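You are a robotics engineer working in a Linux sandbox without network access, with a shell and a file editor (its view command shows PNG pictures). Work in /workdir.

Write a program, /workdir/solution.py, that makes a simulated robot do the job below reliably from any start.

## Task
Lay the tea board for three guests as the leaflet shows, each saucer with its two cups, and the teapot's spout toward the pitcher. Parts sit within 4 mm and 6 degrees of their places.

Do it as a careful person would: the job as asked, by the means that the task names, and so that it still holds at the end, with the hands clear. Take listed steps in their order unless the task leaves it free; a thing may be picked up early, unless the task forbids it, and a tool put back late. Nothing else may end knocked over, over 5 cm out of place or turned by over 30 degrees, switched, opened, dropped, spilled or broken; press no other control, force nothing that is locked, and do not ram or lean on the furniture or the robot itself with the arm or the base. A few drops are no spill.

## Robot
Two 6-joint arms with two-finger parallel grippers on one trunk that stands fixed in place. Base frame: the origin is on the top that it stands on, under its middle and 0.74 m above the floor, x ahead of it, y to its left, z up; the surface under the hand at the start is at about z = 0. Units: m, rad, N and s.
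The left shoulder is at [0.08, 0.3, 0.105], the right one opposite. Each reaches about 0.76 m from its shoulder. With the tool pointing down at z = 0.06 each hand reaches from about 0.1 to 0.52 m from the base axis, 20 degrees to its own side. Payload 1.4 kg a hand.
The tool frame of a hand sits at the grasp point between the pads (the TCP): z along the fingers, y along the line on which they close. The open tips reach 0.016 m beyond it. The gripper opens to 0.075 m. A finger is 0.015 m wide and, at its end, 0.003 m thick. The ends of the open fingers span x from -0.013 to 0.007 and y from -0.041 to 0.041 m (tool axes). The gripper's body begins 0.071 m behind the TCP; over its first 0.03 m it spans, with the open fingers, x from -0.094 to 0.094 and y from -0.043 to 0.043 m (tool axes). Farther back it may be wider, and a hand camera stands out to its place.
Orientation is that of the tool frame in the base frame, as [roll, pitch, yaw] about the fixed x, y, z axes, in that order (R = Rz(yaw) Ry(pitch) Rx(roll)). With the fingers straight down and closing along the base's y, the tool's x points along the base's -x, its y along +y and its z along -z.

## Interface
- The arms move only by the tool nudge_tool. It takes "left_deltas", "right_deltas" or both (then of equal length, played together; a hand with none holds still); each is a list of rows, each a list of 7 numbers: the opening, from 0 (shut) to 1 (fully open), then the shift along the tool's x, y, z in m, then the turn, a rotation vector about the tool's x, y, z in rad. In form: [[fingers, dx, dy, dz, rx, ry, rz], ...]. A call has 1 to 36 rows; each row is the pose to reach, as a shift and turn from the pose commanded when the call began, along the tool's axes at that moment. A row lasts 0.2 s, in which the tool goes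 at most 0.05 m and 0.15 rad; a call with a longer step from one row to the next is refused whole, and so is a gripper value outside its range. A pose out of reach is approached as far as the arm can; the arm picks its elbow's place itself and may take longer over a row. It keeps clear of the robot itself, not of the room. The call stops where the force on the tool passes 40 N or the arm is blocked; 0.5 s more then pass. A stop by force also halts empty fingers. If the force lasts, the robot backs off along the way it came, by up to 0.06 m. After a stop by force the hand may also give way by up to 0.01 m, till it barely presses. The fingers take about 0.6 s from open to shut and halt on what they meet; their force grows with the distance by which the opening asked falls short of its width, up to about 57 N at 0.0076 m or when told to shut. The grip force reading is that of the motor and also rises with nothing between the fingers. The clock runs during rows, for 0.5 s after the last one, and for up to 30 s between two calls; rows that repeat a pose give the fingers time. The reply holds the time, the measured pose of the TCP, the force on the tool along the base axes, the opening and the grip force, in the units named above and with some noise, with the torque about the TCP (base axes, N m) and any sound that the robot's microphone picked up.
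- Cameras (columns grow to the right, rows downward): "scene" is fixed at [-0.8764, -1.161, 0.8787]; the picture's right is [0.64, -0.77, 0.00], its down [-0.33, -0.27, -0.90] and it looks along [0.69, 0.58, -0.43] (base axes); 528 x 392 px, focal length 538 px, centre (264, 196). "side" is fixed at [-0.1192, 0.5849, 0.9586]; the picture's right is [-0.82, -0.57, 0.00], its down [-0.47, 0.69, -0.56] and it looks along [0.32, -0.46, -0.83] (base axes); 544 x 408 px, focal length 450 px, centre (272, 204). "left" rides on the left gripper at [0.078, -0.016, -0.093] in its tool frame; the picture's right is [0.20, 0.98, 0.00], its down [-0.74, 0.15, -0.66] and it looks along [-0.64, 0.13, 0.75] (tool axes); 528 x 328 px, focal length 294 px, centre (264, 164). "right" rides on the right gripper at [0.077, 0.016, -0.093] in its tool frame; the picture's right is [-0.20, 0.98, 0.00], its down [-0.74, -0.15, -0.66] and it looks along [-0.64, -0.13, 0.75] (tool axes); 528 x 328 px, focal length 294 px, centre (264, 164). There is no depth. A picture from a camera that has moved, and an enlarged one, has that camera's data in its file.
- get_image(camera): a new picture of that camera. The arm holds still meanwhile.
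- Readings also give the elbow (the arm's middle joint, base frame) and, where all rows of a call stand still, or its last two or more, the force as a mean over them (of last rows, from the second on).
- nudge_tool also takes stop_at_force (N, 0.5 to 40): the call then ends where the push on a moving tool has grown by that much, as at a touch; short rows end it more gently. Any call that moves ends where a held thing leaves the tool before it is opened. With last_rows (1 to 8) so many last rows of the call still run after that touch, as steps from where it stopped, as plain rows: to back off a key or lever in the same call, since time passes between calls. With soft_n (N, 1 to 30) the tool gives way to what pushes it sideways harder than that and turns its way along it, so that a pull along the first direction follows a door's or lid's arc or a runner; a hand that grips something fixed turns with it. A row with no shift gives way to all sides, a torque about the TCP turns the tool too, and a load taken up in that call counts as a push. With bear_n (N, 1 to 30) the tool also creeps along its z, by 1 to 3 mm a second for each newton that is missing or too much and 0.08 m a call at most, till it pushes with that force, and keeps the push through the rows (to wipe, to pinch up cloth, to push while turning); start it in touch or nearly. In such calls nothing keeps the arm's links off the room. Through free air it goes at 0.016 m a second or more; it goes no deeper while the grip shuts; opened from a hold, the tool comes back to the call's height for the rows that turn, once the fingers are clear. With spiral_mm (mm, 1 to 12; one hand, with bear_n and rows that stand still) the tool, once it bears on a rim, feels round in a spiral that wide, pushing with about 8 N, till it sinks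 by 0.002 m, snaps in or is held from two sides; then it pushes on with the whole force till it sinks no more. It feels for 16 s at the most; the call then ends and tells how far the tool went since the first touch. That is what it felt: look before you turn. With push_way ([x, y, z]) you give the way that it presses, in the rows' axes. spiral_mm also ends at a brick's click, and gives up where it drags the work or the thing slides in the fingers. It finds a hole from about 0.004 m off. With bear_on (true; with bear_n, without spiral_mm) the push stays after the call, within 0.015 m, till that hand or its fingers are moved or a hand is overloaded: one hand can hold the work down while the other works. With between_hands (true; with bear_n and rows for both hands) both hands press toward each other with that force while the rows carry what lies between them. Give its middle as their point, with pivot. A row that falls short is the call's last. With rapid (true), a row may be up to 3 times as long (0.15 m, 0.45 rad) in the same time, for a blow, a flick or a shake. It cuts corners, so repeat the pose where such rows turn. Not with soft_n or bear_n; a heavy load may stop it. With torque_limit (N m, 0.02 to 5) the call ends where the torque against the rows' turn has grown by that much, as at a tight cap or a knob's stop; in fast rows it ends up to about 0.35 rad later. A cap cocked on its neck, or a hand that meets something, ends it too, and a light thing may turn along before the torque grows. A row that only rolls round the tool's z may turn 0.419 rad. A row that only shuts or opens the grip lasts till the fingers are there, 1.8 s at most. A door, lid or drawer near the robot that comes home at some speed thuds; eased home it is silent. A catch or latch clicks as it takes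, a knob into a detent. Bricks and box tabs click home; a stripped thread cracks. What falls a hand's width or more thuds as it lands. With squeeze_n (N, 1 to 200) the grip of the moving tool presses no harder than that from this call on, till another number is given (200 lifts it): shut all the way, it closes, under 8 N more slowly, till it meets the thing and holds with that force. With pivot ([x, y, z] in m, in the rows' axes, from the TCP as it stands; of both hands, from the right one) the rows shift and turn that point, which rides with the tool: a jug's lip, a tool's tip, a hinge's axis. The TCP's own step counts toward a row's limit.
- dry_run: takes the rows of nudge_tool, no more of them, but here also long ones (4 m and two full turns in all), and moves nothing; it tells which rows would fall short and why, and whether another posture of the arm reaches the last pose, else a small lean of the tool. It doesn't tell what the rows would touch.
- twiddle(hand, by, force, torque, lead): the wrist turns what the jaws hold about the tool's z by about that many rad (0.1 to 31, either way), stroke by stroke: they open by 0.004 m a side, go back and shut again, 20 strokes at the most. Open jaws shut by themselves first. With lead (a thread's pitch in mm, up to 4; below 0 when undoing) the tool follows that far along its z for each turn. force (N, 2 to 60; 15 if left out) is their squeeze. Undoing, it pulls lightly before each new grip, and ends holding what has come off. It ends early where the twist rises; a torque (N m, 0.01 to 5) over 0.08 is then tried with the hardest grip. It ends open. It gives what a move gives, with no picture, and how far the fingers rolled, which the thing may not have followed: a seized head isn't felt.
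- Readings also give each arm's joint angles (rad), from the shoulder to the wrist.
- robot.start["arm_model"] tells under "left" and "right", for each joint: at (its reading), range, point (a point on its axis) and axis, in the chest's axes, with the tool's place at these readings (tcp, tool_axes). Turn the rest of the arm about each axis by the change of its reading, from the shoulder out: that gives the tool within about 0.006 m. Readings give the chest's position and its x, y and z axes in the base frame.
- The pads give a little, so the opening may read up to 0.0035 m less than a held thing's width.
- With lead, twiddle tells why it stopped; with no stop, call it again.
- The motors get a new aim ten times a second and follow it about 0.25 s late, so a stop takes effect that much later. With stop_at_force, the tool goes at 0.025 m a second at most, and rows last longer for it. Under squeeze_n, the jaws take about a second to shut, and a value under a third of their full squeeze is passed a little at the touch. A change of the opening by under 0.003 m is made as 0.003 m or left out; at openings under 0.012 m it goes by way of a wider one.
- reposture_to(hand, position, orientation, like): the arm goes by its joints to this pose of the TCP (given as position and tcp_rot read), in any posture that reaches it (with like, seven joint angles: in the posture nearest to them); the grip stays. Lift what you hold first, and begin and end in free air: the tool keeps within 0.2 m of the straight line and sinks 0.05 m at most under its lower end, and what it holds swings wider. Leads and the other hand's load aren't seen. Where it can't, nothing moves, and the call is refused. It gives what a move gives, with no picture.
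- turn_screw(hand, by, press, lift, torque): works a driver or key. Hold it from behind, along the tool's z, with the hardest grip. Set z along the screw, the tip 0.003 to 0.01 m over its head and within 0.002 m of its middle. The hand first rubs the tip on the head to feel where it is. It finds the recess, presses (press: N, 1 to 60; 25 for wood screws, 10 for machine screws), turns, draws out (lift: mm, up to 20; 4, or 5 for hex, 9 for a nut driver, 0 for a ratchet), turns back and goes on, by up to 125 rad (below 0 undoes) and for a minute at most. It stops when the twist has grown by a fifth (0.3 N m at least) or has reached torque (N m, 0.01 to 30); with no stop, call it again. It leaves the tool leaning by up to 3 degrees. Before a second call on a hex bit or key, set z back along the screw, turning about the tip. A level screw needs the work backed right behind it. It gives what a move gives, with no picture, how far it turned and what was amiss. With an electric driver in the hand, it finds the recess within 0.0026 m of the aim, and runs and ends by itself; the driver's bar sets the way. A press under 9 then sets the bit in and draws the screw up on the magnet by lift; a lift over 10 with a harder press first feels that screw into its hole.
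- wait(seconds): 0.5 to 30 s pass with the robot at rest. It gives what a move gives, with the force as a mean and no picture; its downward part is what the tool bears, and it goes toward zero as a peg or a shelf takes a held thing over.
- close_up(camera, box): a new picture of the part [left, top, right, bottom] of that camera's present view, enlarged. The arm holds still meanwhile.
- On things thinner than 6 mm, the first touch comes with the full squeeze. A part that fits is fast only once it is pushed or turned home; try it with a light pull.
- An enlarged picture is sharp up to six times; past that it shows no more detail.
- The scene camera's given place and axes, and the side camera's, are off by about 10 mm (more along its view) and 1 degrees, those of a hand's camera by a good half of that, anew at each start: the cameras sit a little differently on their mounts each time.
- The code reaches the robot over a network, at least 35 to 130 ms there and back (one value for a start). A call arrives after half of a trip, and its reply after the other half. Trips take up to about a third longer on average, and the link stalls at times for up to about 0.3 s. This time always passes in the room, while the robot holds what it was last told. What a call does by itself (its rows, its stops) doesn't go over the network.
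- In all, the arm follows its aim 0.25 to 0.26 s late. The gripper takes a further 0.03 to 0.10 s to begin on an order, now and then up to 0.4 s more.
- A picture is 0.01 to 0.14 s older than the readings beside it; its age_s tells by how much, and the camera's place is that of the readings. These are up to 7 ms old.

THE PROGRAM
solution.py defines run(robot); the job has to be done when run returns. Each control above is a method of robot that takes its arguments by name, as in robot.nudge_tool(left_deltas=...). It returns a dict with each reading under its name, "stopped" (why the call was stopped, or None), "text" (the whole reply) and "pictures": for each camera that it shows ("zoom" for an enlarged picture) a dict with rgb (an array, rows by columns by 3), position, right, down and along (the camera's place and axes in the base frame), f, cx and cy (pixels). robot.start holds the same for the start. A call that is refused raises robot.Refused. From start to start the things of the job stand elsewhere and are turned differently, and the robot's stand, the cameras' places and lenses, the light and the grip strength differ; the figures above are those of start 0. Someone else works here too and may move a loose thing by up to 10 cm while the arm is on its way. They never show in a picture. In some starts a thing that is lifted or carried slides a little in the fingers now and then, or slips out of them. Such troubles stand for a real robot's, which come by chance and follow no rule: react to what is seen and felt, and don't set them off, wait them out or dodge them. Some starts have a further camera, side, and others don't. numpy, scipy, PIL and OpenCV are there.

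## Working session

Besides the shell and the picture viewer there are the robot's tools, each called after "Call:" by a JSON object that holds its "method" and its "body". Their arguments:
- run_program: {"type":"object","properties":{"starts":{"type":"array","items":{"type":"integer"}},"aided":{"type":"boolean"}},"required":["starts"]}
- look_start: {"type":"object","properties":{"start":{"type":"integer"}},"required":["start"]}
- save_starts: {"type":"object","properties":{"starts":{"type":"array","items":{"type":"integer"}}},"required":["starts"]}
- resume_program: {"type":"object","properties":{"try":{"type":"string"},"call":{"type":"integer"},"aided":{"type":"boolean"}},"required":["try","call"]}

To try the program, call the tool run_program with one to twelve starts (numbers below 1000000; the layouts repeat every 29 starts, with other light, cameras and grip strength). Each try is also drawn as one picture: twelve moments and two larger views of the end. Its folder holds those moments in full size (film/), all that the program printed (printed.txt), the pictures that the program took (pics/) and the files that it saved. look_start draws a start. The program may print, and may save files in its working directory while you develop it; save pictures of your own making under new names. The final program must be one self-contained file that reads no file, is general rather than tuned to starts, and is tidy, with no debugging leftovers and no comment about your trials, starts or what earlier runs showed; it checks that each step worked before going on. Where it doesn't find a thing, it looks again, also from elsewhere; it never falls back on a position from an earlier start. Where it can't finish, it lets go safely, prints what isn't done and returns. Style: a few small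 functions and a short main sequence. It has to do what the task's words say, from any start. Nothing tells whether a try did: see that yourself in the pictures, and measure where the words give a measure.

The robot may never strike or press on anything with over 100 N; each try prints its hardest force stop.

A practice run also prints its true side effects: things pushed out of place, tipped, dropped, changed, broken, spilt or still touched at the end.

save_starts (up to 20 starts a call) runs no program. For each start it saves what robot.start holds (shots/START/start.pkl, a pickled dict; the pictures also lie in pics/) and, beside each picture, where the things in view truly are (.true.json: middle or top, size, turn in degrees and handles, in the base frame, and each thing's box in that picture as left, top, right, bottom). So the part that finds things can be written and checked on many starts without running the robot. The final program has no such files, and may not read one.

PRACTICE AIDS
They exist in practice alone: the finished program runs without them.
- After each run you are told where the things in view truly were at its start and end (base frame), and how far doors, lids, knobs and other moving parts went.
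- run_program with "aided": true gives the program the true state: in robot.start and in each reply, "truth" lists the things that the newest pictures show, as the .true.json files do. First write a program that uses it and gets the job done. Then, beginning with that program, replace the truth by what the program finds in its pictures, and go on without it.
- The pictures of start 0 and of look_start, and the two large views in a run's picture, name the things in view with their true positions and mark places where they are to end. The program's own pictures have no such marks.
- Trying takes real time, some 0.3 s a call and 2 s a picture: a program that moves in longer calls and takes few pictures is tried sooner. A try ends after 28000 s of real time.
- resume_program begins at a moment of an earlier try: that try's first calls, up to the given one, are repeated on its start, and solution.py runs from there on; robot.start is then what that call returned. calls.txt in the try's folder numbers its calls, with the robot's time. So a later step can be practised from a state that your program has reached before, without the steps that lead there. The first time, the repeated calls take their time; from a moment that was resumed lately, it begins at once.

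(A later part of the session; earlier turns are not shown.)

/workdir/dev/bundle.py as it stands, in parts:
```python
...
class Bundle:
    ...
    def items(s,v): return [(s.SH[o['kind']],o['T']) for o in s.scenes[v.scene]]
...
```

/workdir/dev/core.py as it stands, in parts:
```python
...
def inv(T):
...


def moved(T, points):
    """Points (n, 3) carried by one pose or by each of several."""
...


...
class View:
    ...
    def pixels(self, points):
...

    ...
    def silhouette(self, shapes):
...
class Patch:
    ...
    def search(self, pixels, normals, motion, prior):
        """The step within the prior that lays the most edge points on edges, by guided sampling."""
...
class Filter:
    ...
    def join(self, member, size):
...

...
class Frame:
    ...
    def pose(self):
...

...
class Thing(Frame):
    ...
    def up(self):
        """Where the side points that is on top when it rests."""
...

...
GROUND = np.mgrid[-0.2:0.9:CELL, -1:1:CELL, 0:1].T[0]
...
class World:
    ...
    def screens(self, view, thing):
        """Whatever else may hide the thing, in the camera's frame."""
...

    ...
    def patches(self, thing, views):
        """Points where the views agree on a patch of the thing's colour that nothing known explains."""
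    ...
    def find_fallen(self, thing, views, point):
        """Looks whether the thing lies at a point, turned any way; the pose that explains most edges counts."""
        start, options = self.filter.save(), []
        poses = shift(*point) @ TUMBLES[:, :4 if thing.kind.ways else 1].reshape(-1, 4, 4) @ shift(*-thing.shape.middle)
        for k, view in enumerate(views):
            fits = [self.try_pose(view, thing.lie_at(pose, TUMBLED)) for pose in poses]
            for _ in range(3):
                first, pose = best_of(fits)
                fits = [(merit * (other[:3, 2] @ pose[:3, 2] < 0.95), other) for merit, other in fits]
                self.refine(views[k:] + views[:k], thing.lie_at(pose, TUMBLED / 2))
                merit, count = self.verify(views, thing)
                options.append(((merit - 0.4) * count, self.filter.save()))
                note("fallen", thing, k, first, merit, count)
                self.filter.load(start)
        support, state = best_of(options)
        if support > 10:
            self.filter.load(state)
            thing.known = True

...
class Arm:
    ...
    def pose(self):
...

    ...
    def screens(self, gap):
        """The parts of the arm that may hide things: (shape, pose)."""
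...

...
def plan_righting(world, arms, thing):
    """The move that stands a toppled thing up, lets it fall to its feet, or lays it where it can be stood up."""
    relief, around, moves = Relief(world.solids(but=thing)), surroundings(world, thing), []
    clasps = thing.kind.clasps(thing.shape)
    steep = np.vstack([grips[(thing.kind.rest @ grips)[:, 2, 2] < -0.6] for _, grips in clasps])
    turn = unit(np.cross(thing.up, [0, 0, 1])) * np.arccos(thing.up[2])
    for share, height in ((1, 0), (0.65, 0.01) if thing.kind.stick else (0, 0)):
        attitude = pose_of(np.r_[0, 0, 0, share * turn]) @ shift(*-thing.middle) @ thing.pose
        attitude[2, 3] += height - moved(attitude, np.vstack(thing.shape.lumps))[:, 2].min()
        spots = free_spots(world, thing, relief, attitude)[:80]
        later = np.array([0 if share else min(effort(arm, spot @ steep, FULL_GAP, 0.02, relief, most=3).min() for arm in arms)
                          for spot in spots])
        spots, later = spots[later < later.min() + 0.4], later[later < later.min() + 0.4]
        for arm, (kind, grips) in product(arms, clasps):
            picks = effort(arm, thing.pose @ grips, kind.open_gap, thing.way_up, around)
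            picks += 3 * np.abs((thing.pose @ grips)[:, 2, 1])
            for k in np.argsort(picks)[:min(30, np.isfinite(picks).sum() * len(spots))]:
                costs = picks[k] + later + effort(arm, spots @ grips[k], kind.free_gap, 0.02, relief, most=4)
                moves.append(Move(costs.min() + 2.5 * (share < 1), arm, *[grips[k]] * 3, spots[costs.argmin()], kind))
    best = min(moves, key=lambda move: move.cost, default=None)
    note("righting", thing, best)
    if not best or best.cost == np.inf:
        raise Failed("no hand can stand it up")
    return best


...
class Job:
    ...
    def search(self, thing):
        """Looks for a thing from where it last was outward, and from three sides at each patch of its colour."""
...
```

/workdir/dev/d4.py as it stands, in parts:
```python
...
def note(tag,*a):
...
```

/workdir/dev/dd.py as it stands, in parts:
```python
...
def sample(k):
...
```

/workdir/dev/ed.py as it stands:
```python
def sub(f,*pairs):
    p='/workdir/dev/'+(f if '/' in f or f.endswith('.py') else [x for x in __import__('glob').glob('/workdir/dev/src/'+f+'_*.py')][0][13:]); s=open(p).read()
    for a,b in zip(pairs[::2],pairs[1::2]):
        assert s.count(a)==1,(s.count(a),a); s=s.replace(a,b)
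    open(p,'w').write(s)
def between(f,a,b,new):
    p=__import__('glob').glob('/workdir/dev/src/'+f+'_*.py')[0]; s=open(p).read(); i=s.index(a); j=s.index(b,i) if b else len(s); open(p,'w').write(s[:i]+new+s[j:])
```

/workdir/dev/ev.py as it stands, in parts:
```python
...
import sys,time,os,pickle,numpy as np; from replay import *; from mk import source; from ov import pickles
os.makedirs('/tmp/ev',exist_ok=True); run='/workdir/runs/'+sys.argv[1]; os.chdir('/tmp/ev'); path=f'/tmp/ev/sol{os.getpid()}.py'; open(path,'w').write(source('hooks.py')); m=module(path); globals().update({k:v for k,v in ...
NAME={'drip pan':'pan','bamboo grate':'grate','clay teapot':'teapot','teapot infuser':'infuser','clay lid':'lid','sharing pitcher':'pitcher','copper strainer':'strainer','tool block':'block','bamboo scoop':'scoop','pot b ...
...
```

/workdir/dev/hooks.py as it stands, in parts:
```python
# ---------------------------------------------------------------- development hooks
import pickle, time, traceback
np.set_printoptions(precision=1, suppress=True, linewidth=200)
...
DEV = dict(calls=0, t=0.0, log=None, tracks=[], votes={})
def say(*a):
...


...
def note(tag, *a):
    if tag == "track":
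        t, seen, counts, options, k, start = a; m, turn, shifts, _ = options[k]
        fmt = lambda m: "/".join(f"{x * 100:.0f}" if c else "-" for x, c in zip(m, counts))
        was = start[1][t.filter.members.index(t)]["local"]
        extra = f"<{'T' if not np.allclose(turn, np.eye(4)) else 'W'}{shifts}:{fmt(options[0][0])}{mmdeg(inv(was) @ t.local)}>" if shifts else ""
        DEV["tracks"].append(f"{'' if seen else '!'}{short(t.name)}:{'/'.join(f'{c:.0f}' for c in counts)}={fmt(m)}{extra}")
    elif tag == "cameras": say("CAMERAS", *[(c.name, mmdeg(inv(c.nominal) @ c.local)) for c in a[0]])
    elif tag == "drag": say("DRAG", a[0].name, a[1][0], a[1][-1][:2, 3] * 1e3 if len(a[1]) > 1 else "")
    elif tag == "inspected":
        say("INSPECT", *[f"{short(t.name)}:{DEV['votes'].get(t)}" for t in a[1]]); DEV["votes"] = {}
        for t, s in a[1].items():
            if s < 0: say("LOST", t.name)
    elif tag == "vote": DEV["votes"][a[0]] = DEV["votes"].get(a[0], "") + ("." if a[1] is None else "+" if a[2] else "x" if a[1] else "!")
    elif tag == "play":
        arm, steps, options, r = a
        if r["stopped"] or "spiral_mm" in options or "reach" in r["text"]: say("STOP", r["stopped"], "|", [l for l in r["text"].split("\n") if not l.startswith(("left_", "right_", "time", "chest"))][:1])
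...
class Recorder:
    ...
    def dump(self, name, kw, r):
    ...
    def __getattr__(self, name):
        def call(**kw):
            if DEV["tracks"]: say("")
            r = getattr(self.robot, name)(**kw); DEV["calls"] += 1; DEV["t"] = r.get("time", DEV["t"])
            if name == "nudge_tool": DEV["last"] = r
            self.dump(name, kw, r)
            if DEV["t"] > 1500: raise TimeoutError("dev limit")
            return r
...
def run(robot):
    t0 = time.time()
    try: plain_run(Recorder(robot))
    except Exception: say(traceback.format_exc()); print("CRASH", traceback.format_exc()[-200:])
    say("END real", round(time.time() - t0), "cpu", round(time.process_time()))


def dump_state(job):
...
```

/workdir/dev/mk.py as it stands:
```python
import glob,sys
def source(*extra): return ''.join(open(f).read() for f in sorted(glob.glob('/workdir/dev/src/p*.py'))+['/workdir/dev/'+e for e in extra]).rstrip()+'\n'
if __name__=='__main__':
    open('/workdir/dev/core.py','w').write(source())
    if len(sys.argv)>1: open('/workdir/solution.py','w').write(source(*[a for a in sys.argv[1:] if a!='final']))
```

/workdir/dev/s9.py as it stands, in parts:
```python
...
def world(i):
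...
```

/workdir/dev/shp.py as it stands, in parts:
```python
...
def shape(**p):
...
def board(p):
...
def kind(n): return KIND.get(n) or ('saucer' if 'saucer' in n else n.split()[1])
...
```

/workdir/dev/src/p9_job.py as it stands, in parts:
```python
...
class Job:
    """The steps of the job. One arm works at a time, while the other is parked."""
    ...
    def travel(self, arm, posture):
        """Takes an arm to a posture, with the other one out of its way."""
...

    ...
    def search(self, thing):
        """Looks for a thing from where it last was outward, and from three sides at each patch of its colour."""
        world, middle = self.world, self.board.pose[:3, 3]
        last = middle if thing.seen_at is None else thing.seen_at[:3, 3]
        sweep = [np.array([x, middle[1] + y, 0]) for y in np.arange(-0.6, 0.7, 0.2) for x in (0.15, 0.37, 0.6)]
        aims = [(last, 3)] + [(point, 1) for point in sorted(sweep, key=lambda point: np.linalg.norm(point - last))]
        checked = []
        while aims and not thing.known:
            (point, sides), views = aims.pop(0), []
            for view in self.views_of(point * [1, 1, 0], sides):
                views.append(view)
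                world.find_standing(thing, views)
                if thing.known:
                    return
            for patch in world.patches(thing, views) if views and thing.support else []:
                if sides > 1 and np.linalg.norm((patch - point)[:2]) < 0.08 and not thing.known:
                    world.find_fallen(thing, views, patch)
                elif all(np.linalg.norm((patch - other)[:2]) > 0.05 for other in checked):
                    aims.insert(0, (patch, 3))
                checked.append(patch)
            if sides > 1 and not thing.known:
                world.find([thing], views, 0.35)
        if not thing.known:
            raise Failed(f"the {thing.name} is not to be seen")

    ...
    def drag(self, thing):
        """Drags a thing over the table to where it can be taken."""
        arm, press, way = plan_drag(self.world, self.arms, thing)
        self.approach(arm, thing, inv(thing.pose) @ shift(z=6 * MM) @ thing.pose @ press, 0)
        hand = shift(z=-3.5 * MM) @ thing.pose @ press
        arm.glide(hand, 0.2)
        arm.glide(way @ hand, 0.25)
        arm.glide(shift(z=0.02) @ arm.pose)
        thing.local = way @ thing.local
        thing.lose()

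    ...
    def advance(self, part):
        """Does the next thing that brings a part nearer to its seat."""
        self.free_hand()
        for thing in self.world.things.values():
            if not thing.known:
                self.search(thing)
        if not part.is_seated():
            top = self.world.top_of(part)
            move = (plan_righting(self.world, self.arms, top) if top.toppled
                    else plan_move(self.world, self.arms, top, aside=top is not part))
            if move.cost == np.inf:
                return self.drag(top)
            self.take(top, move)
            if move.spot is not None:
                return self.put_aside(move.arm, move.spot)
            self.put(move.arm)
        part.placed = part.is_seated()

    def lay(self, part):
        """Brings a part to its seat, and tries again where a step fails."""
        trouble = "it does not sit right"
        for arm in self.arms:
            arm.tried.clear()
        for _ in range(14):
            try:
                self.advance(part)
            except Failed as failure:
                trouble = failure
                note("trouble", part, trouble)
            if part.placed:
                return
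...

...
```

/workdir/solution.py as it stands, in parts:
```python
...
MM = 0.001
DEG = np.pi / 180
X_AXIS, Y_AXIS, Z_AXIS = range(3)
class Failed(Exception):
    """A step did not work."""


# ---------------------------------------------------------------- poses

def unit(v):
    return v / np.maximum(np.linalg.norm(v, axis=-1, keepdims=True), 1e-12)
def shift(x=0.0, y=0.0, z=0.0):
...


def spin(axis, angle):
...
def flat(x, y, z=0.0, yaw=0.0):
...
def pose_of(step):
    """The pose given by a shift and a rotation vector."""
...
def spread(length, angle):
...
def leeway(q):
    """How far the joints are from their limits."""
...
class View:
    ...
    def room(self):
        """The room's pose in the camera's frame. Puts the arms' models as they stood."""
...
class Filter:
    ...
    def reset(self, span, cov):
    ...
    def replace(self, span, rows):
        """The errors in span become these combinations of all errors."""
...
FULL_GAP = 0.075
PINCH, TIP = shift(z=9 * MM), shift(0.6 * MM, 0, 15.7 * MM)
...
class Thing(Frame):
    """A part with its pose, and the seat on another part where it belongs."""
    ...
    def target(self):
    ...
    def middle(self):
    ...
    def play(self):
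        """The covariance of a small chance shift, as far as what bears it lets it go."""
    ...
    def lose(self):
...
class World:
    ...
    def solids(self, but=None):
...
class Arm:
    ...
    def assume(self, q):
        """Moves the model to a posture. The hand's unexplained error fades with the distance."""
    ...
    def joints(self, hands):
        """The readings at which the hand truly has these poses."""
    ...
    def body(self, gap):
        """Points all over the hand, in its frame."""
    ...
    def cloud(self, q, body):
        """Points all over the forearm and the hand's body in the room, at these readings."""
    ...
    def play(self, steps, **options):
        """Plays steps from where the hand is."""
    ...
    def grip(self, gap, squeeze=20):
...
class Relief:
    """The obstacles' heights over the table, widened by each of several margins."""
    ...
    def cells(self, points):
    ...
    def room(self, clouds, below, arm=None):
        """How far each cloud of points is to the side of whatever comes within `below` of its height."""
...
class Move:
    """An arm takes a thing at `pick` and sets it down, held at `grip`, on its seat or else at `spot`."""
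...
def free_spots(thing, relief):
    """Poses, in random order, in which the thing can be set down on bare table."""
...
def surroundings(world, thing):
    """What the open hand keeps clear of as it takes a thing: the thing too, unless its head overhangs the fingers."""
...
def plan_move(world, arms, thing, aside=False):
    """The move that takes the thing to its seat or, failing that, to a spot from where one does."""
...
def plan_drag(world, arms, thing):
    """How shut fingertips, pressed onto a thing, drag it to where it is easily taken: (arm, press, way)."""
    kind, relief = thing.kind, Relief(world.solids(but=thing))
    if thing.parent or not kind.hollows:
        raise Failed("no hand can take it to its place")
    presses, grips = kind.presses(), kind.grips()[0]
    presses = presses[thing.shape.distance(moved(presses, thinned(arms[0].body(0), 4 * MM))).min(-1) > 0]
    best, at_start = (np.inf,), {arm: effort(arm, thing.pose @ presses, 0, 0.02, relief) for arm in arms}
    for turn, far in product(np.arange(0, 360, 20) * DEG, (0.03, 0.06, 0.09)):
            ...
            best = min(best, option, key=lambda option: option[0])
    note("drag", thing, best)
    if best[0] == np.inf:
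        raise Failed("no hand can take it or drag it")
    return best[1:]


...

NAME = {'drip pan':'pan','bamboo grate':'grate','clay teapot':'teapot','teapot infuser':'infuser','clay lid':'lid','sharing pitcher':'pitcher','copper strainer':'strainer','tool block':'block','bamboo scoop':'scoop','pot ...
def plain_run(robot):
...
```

View /workdir/dev/a.png

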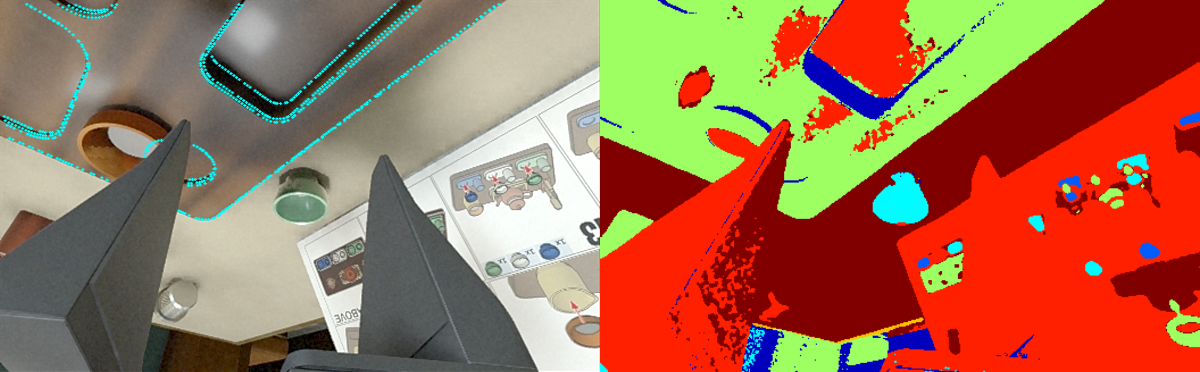

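```bash
cd /workdir/dev; export OMP_NUM_THREADS=1 OPENBLAS_NUM_THREADS=1; python - <<'E'
from ed import *
sub('p8','2.5 * (share < 1)','3.5 * (share < 1)','(0.65, 0.01)','(0.6, 0.018)')
sub('p6','if support > 10:','if support > 25:')
E
python mk.py; python d4.py 7 21; cat > d5.py <<'E'
from dd import *
job,t,V,F,tr=sample(13); W=job.world; v=V[0]; u=v.pixels(moved(v.room,np.array([tr['centre']])))[0].astype(int)
for s in W.screens(v,t): 
    if v.silhouette([s])[u[1],u[0]]: print([k for k,x in vars(core).items() if x is s[0]],s[0].low,s[0].high)
print(moved(inv(W.fixtures[-1][1]),np.array([tr['centre'],v.camera.pose[:3,3]]))*1e3)
E
python d5.py
```

```text
7 scoop false [] l w12 c5.2 13>56 up35 [410. -21.]; 1s
21 block false [47] r w66 c4.5 41>50 up0 [ 410. -334.]; move 2.7 2s
[[ -70.   -99.    15. ]
 [-209.7   87.7  188.4]]
```

```bash
cd /workdir/dev; export OMP_NUM_THREADS=1 OPENBLAS_NUM_THREADS=1; python - <<'E'
from ed import *
between('p6','        blobs = ndimage.value_indices','    def try_pose','''        blobs = ndimage.value_indices(ndimage.label(votes > 0.55 * len(views))[0], ignore_value=0).values()
        blobs = [np.c_[GROUND[i, j, :2], levels[k]][k < k.min() + 7] for i, j, k in blobs]
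        blobs = [blob for blob in blobs if len(blob) > 20 and np.ptp(blob, axis=0).max() < 2.6 * thing.shape.radius + 0.09]
        return [blob.mean(0) for blob in sorted(blobs, key=len, reverse=True)[:3]]

''')
E
python mk.py; cat > d2.py <<'E'
from dd import *
for k in map(int,sys.argv[1:] or range(1,29)):
    job,t,V,F,tr=sample(k); W=job.world; c=np.array(tr['centre'])
    print(k,t.name,*[((p-c)*1e3).round().astype(int) for p in W.patches(t,V)],'| one',*['/'.join(f'{np.linalg.norm((p-c)[:2])*1e3:.0f}' for p in W.patches(t,[v])) or '-' for v in V],flush=True)
E
python d2.py
```

```text
1 grate [ 1 -1 13] [114  -8   4] [-95  -5   4] | one 11/172/159 4/138 109/147/146
2 teapot [ 2 -1  1] | one 3 0 1/214/85
3 infuser [13  1 17] [-73 -80 -17] | one 22/119 - 25/123
4 pitcher [0 0 3] [34 56 -5] | one - - 375/325/351
5 strainer [-11 -14  -3] | one 15 11 9
6 block [-1  2  2] | one 188/2 3 1
7 scoop [0 0 6] | one 177/7/357 4 10
8 brush [189  31   4] [-12 -18   3] | one 20 174/35/175 170/161/17
9 green saucer [ 0 -4 12] | one 8 7 20
10 white saucer [-5  2 16] | one 110/5 10/342/88 18/226/127
11 green aroma cup [-5  2 -2] | one 3/227 7 9
12 white aroma cup [0 4 5] [-49 214   3] | one 2/42/49 10/150/210 9/352
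13 green tasting cup [-5  6 15] | one 8
14 white tasting cup [-119   76  -24] [-2  3  2] [  59 -129  -13] | one 94/96/163 140/99/92 141/17/150
15 grate [ 5 -2 -2] | one 1 13 15
16 teapot [ 5  5 -4] [ 74  23 -35] [ 21 168 -23] | one 76/437/201 59/460/319 142/70
17 infuser [ 1 -1 14] | one 3 8 15/54
18 lid [ 1 -5 -2] | one 14 8 20
19 pitcher [ 6 -3  5] | one 3 15/445/395 9/192/176
20 strainer [-2 -2 21] [216  39  22] | one 2/220
21 block [116 156  22] [ 2 -2 10] | one 195/3 212/7/197 6/206
22 brush [-16   5   6] [-191  -16    6] | one 196/18 8 18/178/152
23 green saucer [-1 -5  7] | one 24 29
24 white saucer [ 2 -4 -5] | one 57/235/79 11/97 4/205/122
25 green aroma cup [-1  1 -2] | one 5 3 8
26 white aroma cup [ -76 -104    8] [1 1 6] [-16 -73  25] | one 107/175/117 126/3/65
27 green tasting cup [ 1 -1  4] [-22 109 -11] | one 6/102 9/112 16/134
28 white tasting cup [-66  92  -2] [7 1 2] [-264   -7   -4] | one 103/23/215 55/263/106
```

```bash
cd /workdir/runs; for d in 011_* 012_* 02[0-9]_*; do f=$(ls -tr $d/pics/*.png 2>/dev/null | grep -v /000_ | head -1); echo $d $(stat -c %y $d/solution.py | cut -c12-19) $(stat -c %w $d | cut -c12-19) $(stat -c %y $f 2>/dev/null| cut -c12-19) $(stat -c %y $d/film.png | cut -c12-19); done; nproc; free -m
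```

```text
011_start0 18:37:26 18:37:26 00:00:00 00:00:00
011_start3 18:37:27 18:37:27 00:00:00 00:00:00
012_start1 18:40:06 18:40:06 00:00:00 00:00:00
012_start10 18:39:10 18:39:10 00:00:00 00:00:00
012_start11 18:39:07 18:39:07 00:00:00 00:00:00
012_start12 18:40:04 18:40:04 00:00:00 00:00:00
012_start13 18:39:39 18:39:39 00:00:00 00:00:00
012_start2 18:40:09 18:40:09 00:00:00 00:00:00
012_start4 18:39:32 18:39:32 00:00:00 00:00:00
012_start5 18:39:36 18:39:36 00:00:00 00:00:00
012_start7 18:39:09 18:39:09 00:00:00 00:00:00
012_start9 18:39:33 18:39:33 00:00:00 00:00:00
020_start0 21:15:21 21:15:21 00:00:00 00:00:00
021_start1 21:50:50 21:50:50 00:00:00 00:00:00
021_start2 21:50:52 21:50:52 00:00:00 00:00:00
022_start1 22:14:05 22:14:05 00:00:00 00:00:00
022_start2 22:14:06 22:14:06 00:00:00 00:00:00
023_start2 22:34:28 22:34:28 00:00:00
024_start2 22:35:11 22:35:11 00:00:00
025_start2 22:40:47 22:40:47 00:00:00
026_start11 22:56:40 22:56:40 00:00:00 00:00:00
026_start3 22:56:39 22:56:39 00:00:00 00:00:00
026_start5 22:56:38 22:56:38 00:00:00 00:00:00
026_start7 22:56:40 22:56:40 00:00:00 00:00:00
027_start3 23:19:56 23:19:56 00:00:00 00:00:00
028_start3 23:49:22 23:49:22 00:00:00 00:00:00
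028_start7 23:49:21 23:49:21 00:00:00 00:00:00
029_start4 00:41:27 00:41:27 00:00:00 00:00:00
029_start9 00:41:29 00:41:29 00:00:00 00:00:00
2
               total        used        free      shared  buff/cache   available
Mem:            3984         367        3484          13         360        3617
Swap:              0           0           0
```

```bash
cd /workdir/runs; for d in 02[1-9]_*; do echo $d $(stat -c %w $d | cut -c12-19) $(stat -c %y $d/log.txt | cut -c12-19) $(grep -h "END real" $d/log.txt); done; for d in 01[34]_*; do echo $d $(stat -c %w $d | cut -c12-19) $(stat -c %y $d/log.pkl | cut -c12-19); done
```

```text
021_start1 21:50:50 22:05:45 [624 1157s] END real 894 cpu 128
021_start2 21:50:52 21:59:07 [351 520s] END real 495 cpu 68
022_start1 22:14:05 22:30:50 [522 808s] END real 1004 cpu 111
022_start2 22:14:06 22:31:38 [585 866s] END real 1050 cpu 111
023_start2 22:34:28
024_start2 22:35:11
025_start2 22:40:47
026_start11 22:56:40 22:59:53 [74 159s] END real 192 cpu 43
026_start3 22:56:39 23:11:21 [415 642s] END real 882 cpu 72
026_start5 22:56:38 22:59:22 [58 127s] END real 162 cpu 41
026_start7 22:56:40 23:06:51 [262 415s] END real 610 cpu 62
027_start3 23:19:56
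028_start3 23:49:22 00:21:51 [647 889s] END real 1949 cpu 228
028_start7 23:49:21 00:23:05 [670 1502s] END real 2023 cpu 128
029_start4 00:41:27 00:58:49 [373 884s] END real 1042 cpu 187
029_start9 00:41:29 00:53:37 [330 662s] END real 727 cpu 74
013_start14 18:41:42 18:42:49
013_start15 18:41:45 18:42:52
013_start16 18:41:43 18:42:49
013_start17 18:42:14 18:43:20
013_start18 18:42:09 18:43:16
013_start19 18:42:51 18:43:47
013_start20 18:42:47 18:43:47
013_start21 18:42:41 18:43:39
013_start22 18:42:15 18:43:19
013_start23 18:42:44 18:43:44
013_start6 18:42:09 18:43:15
013_start8 18:41:44 18:42:53
014_start24 18:44:12 18:45:08
014_start25 18:44:11 18:45:08
014_start26 18:44:13 18:45:11
014_start27 18:44:13 18:45:11
014_start28 18:44:31 18:45:24stat: cannot statx '023_start2/log.txt': No such file or directory
grep: 023_start2/log.txt: No such file or directory
stat: cannot statx '024_start2/log.txt': No such file or directory
grep: 024_start2/log.txt: No such file or directory
stat: cannot statx '025_start2/log.txt': No such file or directory
grep: 025_start2/log.txt: No such file or directory
stat: cannot statx '027_start3/log.txt': No such file or directory
grep: 027_start3/log.txt: No such file or directory
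```

```bash
cd /workdir/dev; export OMP_NUM_THREADS=1 OPENBLAS_NUM_THREADS=1; python - <<'E'
from ed import *
sub('p1','''    """A step did not work."""
''','''    """A step did not work."""


class Missing(Failed):
    """A thing is nowhere to be seen."""
''')
sub('p9','''        sweep = [np.array([x, middle[1] + y, 0]) for y in np.arange(-0.6, 0.7, 0.2) for x in (0.15, 0.37, 0.6)]
        aims = [(last, 3)] + [(point, 1) for point in sorted(sweep, key=lambda point: np.linalg.norm(point - last))]
        checked = []
''','''        sweep = [np.array([x, middle[1] + y, 0]) for y in np.arange(-0.6, 0.7, 0.2) for x in (0.15, 0.37, 0.6)]
        sweep.sort(key=lambda point: np.linalg.norm(point - last))
        aims, checked = [(last, 3)] + [(point, sides) for sides in (1, 2) for point in sweep], []
''','''raise Failed(f"the {thing.name} is not to be seen")''','''raise Missing(f"the {thing.name} is not to be seen")''',
'''            except Failed as failure:
                trouble = failure
''','''            except Missing:
                raise
            except Failed as failure:
                trouble = failure
''','''            move = (plan_righting(self.world, self.arms, top) if top.toppled
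                    else plan_move(self.world, self.arms, top, aside=top is not part))
            if move.cost == np.inf:
                return self.drag(top)
''','''            move = (plan_righting(self.world, self.arms, top) if top.toppled
                    else plan_move(self.world, self.arms, top, aside=top is not part))
            if move.cost == np.inf:
                return self.drag(top)
''','''        arm, press, way = plan_drag(self.world, self.arms, thing)
''','''        cost, arm, press, way = plan_drag(self.world, self.arms, thing)
        if cost == np.inf:
            thing.lose()
            raise Failed(f"no hand can take the {thing.name} or drag it")
''')
sub('p8','''    best = min(moves, key=lambda move: move.cost, default=None)
    note("righting", thing, best)
    if not best or best.cost == np.inf:
        raise Failed("no hand can stand it up")
    return best
''','''    best = min(moves, key=lambda move: move.cost)
    note("righting", thing, best)
    return best
''','''surroundings(world, thing), []
    clasps = thing.kind.clasps(thing.shape)
''','''surroundings(world, thing), [Move(np.inf, *[None] * 4)]
    clasps = thing.kind.clasps(thing.shape)
''','''(arm, press, way)."""''','''(cost, arm, press, way)."""''','''    kind, relief = thing.kind, Relief(world.solids(but=thing))
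    if thing.parent or not kind.hollows:
        raise Failed("no hand can take it to its place")
''','''    kind, relief, best = thing.kind, Relief(world.solids(but=thing)), (np.inf, None, None, None)
    if thing.parent or thing.toppled or not kind.hollows:
        return best
''','''    best, at_start = (np.inf,), {arm''','''    at_start = {arm''','''    note("drag", thing, best)
    if best[0] == np.inf:
        raise Failed("no hand can take it or drag it")
    return best[1:]
''','''    note("drag", thing, best)
    return best
''','''        spots, later = spots[later < later.min() + 0.4], later[later < later.min() + 0.4]
''','''        good = later < later.min(initial=np.inf) + 0.4
        spots, later = spots[good], later[good]
''')
sub('hooks.py','''a[1][-1][:2, 3] * 1e3 if len(a[1]) > 1 else "")''','''a[1][-1][:2, 3] * 1e3 if a[1][1] else "")
    elif tag == "righting":
        t, m = a; ang = lambda v: round(np.arccos(np.clip(v, -1, 1)) / DEG)
        say("RIGHT", t.name, ang(t.up[2]), t.middle * 1e3, *(["none"] if m.cost == np.inf else [f"{m.cost:.1f}", m.arm.side, f"w{m.kind.width:.0f}", ang(-(t.pose @ m.pick)[2, 2]), ">", ang(-(m.spot @ m.grip)[2, 2]), "up", ang((m.spot @ inv(t.kind.rest))[2, 2]), m.spot[:2, 3] * 1e3]))
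    elif tag == "fallen" and a[3] > 0.45: say("   fallen", a[0].name, a[1], f"{a[3]:.2f}", a[4], a[0].middle * 1e3, round(np.arccos(a[0].up[2].clip(-1, 1)) / DEG))''',
'if DEV["t"] > 1500:','if DEV["t"] > LIMIT:','import pickle, time, traceback','import os, pickle, resource, time, traceback\nSTART = int(os.getcwd().rpartition("start")[2]) if "start" in os.getcwd() else 0; INJECT = 1000 <= START < 2000; LIMIT = 2000 if INJECT else 1500',
'"cpu", round(time.process_time()))','"cpu", round(time.process_time()), "rss", resource.getrusage(0).ru_maxrss // 1024)')
E
cat >> hooks.py <<'E'


NAME = {'drip pan':'pan','bamboo grate':'grate','clay teapot':'teapot','teapot infuser':'infuser','clay lid':'lid','sharing pitcher':'pitcher','copper strainer':'strainer','tool block':'block','bamboo scoop':'scoop','pot brush':'brush'}
def truth_of(thing): return next(((t["centre"], t["tilt"]) for t in DEV.get("truth", []) if NAME.get(t["name"], t["name"].replace("oblong ", "")) == thing.name), None)
plain_search = Job.search
def dumped_search(job, thing):
    if "searches" not in DEV: DEV["searches"] = open("searches.pkl", "wb")
    say("SEARCH", thing.name); pickle.dump(dict(call=DEV["calls"], name=thing.name, state=dump_state(job)), DEV["searches"]); DEV["searches"].flush()
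    try: return plain_search(job, thing)
    finally: say("FOUND" if thing.known else "NOT FOUND", thing.name, thing.middle * 1e3, round(np.arccos(thing.up[2].clip(-1, 1)) / DEG), "seat" if thing.parent else "fallen" if thing.fallen else "table", "truth", truth_of(thing))
Job.search = dumped_search

if INJECT:
    RNG = np.random.default_rng(START)
    pools = (["infuser", "pitcher"], ["block", "scoop", "teapot", "lid", "strainer", "brush"], ["green aroma cup", "white aroma cup"], ["green tasting cup", "white tasting cup", "white saucer"])
    DROPS = {str(RNG.choice(p)) for p in pools} | {str(RNG.choice(pools[1]))}
    plain_put, plain_hold = Job.put, Job.take
    def put(job, arm):
        thing, W = arm.load, job.world
        if thing.name not in DROPS: return plain_put(job, arm)
        DROPS.remove(thing.name); relief = Relief(W.solids(but=thing)); over = RNG.random() < 0.4; spots = free_spots(W, thing, relief, np.eye(4)); want = RNG.uniform(40, 90) * DEG
        spots = spots[np.abs(spots[:, 1, 3] - job.board.pose[1, 3]) < 0.42]
        for k in range(1200):
            at = thing.target[:3, 3] + [*RNG.uniform(-.07, .07, 2), 0] if over and k < 600 else spots[RNG.integers(len(spots)), :3, 3]
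            pose = flat(*at[:2], 0, RNG.uniform(0, 2 * np.pi)) @ spin(X_AXIS, want * (1 - k % 600 / 900)) @ spin(Z_AXIS, RNG.uniform(0, 2 * np.pi)) @ thing.kind.rest; skin = moved(pose, thing.shape.skin)
            hand = shift(z=0.04 + (relief.widened[relief.cells(skin)][:, 3] - skin[:, 2]).max()) @ pose @ inv(thing.local)
            if hand[2, 2] > -0.3: continue
            q = arm.joints(hand)
            if leeway(q) > 0.15 and arm.sign * q[0] > -0.8 and relief.room(arm.cloud(q, arm.body(FULL_GAP)), 0.02, arm) > 0.014: break
        else: return plain_put(job, arm)
        job.travel(arm, q); arm.assume(arm.q); say("INJECT drop", thing.name, "over" if over else "", thing.middle * 1e3); thing.lose(); arm.load = None; arm.grip(FULL_GAP)
        raise Failed("injected drop")
    Job.put = put
    plain_thing_hold = Thing.hold
    def hold(thing, *a):
        plain_thing_hold(thing, *a)
        if RNG.random() < 0.25 and not thing.fallen:
            off = np.array([RNG.uniform(-4, 4), 0, RNG.uniform(-5, 2), 0, RNG.uniform(-10, 10), 0]); say("INJECT slide", thing.name, off)
            thing.local = PINCH @ pose_of(off * spread(MM, DEG)) @ inv(PINCH) @ thing.local; thing.filter.reset(thing.span, thing.play())
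    Thing.hold = hold
E
python - <<'E'
from ed import *
sub('hooks.py','''            if name == "nudge_tool": DEV["last"] = r
''','''            if name == "nudge_tool": DEV["last"] = r
            DEV["truth"] = r.get("truth", [])
''')
E
python mk.py hooks.py; python -m pyflakes ../solution.py 2>/dev/null | head; python d4.py 12 28; sed -n '/def advance/,/def inspect/p' src/p9_job.py
```

```text
    def advance(self, part):
        """Does the next thing that brings a part nearer to its seat."""
        self.free_hand()
        for thing in self.world.things.values():
            if not thing.known:
                self.search(thing)
        if not part.is_seated():
            top = self.world.top_of(part)
            move = (plan_righting(self.world, self.arms, top) if top.toppled
                    else plan_move(self.world, self.arms, top, aside=top is not part))
            if move.cost == np.inf:
                return self.drag(top)
            self.take(top, move)
            if move.spot is not None:
                return self.put_aside(move.arm, move.spot)
            self.put(move.arm)
        part.placed = part.is_seated()

    def lay(self, part):
        """Brings a part to its seat, and tries again where a step fails."""
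        trouble = "it does not sit right"
        for arm in self.arms:
            arm.tried.clear()
        for _ in range(14):
            try:
                self.advance(part)
            except Missing:
                raise
            except Failed as failure:
                trouble = failure
                note("trouble", part, trouble)
            if part.placed:
                return
        raise Failed(f"gave up on the {part.name}: {trouble}")

    def inspect(self):Traceback (most recent call last):
  File "/workdir/dev/d4.py", line 14, in <module>
    try: m=plan_righting(W,job.arms,t)
           ~~~~~~~~~~~~~^^^^^^^^^^^^^^
  File "/workdir/dev/core.py", line 1649, in plan_righting
    good = later < later.min(initial=np.inf) + 0.4
                   ~~~~~~~~~^^^^^^^^^^^^^^^^
    return umr_minimum(a, axis, None, out, keepdims, initial, where)
OverflowError: cannot convert float infinity to integer
```

```bash
cd /workdir/dev; export OMP_NUM_THREADS=1 OPENBLAS_NUM_THREADS=1; python - <<'E'
from ed import *
sub('p8','np.array([0 if share else','np.array([0.0 if share else')
E
python mk.py hooks.py; python d4.py 12 28; python - <<'E'
# dry check of the search loop on a recorded sample
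from dd import *
job,t,V,F,tr=sample(11); job.views_of=lambda p,s: iter(V[:s]); t.seen_at=shift(*tr['centre']); t0=time.time(); job.search(t); print(t.known,t.fallen,t.toppled,t.middle*1e3,tr,time.time()-t0)
job,t,V,F,tr=sample(18); job.views_of=lambda p,s: iter(V[:s]); t.seen_at=shift(*tr['centre']); t0=time.time(); job.search(t); print(t.known,t.fallen,t.toppled,t.middle*1e3,tr,time.time()-t0)
E
```

```text
12 white aroma cup false [-27] l w50 c5.2 20>20 up90 [386. -24.]; l w31 c1.8 40>50 up0 [510.   3.]; move 1.1 4s
28 white tasting cup false [3, -25] l w46 c1.5 31>30 up0 [421. -49.]; move 1.2 2s
True True True [313.6 399.8  37.2] {'name': 'green aroma cup', 'centre': [0.313, 0.401, 0.037], 'size': [0.032, 0.03, 0.05], 'yaw': -78.0, 'tilt': 81, 'foot_top_z': [0.012, 0.063]} 2.804961919784546
True False False [ 441.4 -241.2   16. ] {'name': 'clay lid', 'centre': [0.439, -0.236, 0.016], 'size': [0.052, 0.052, 0.032], 'yaw': 87.0, 'tilt': 0, 'foot_top_z': [0.0, 0.032]} 0.09543824195861816
```

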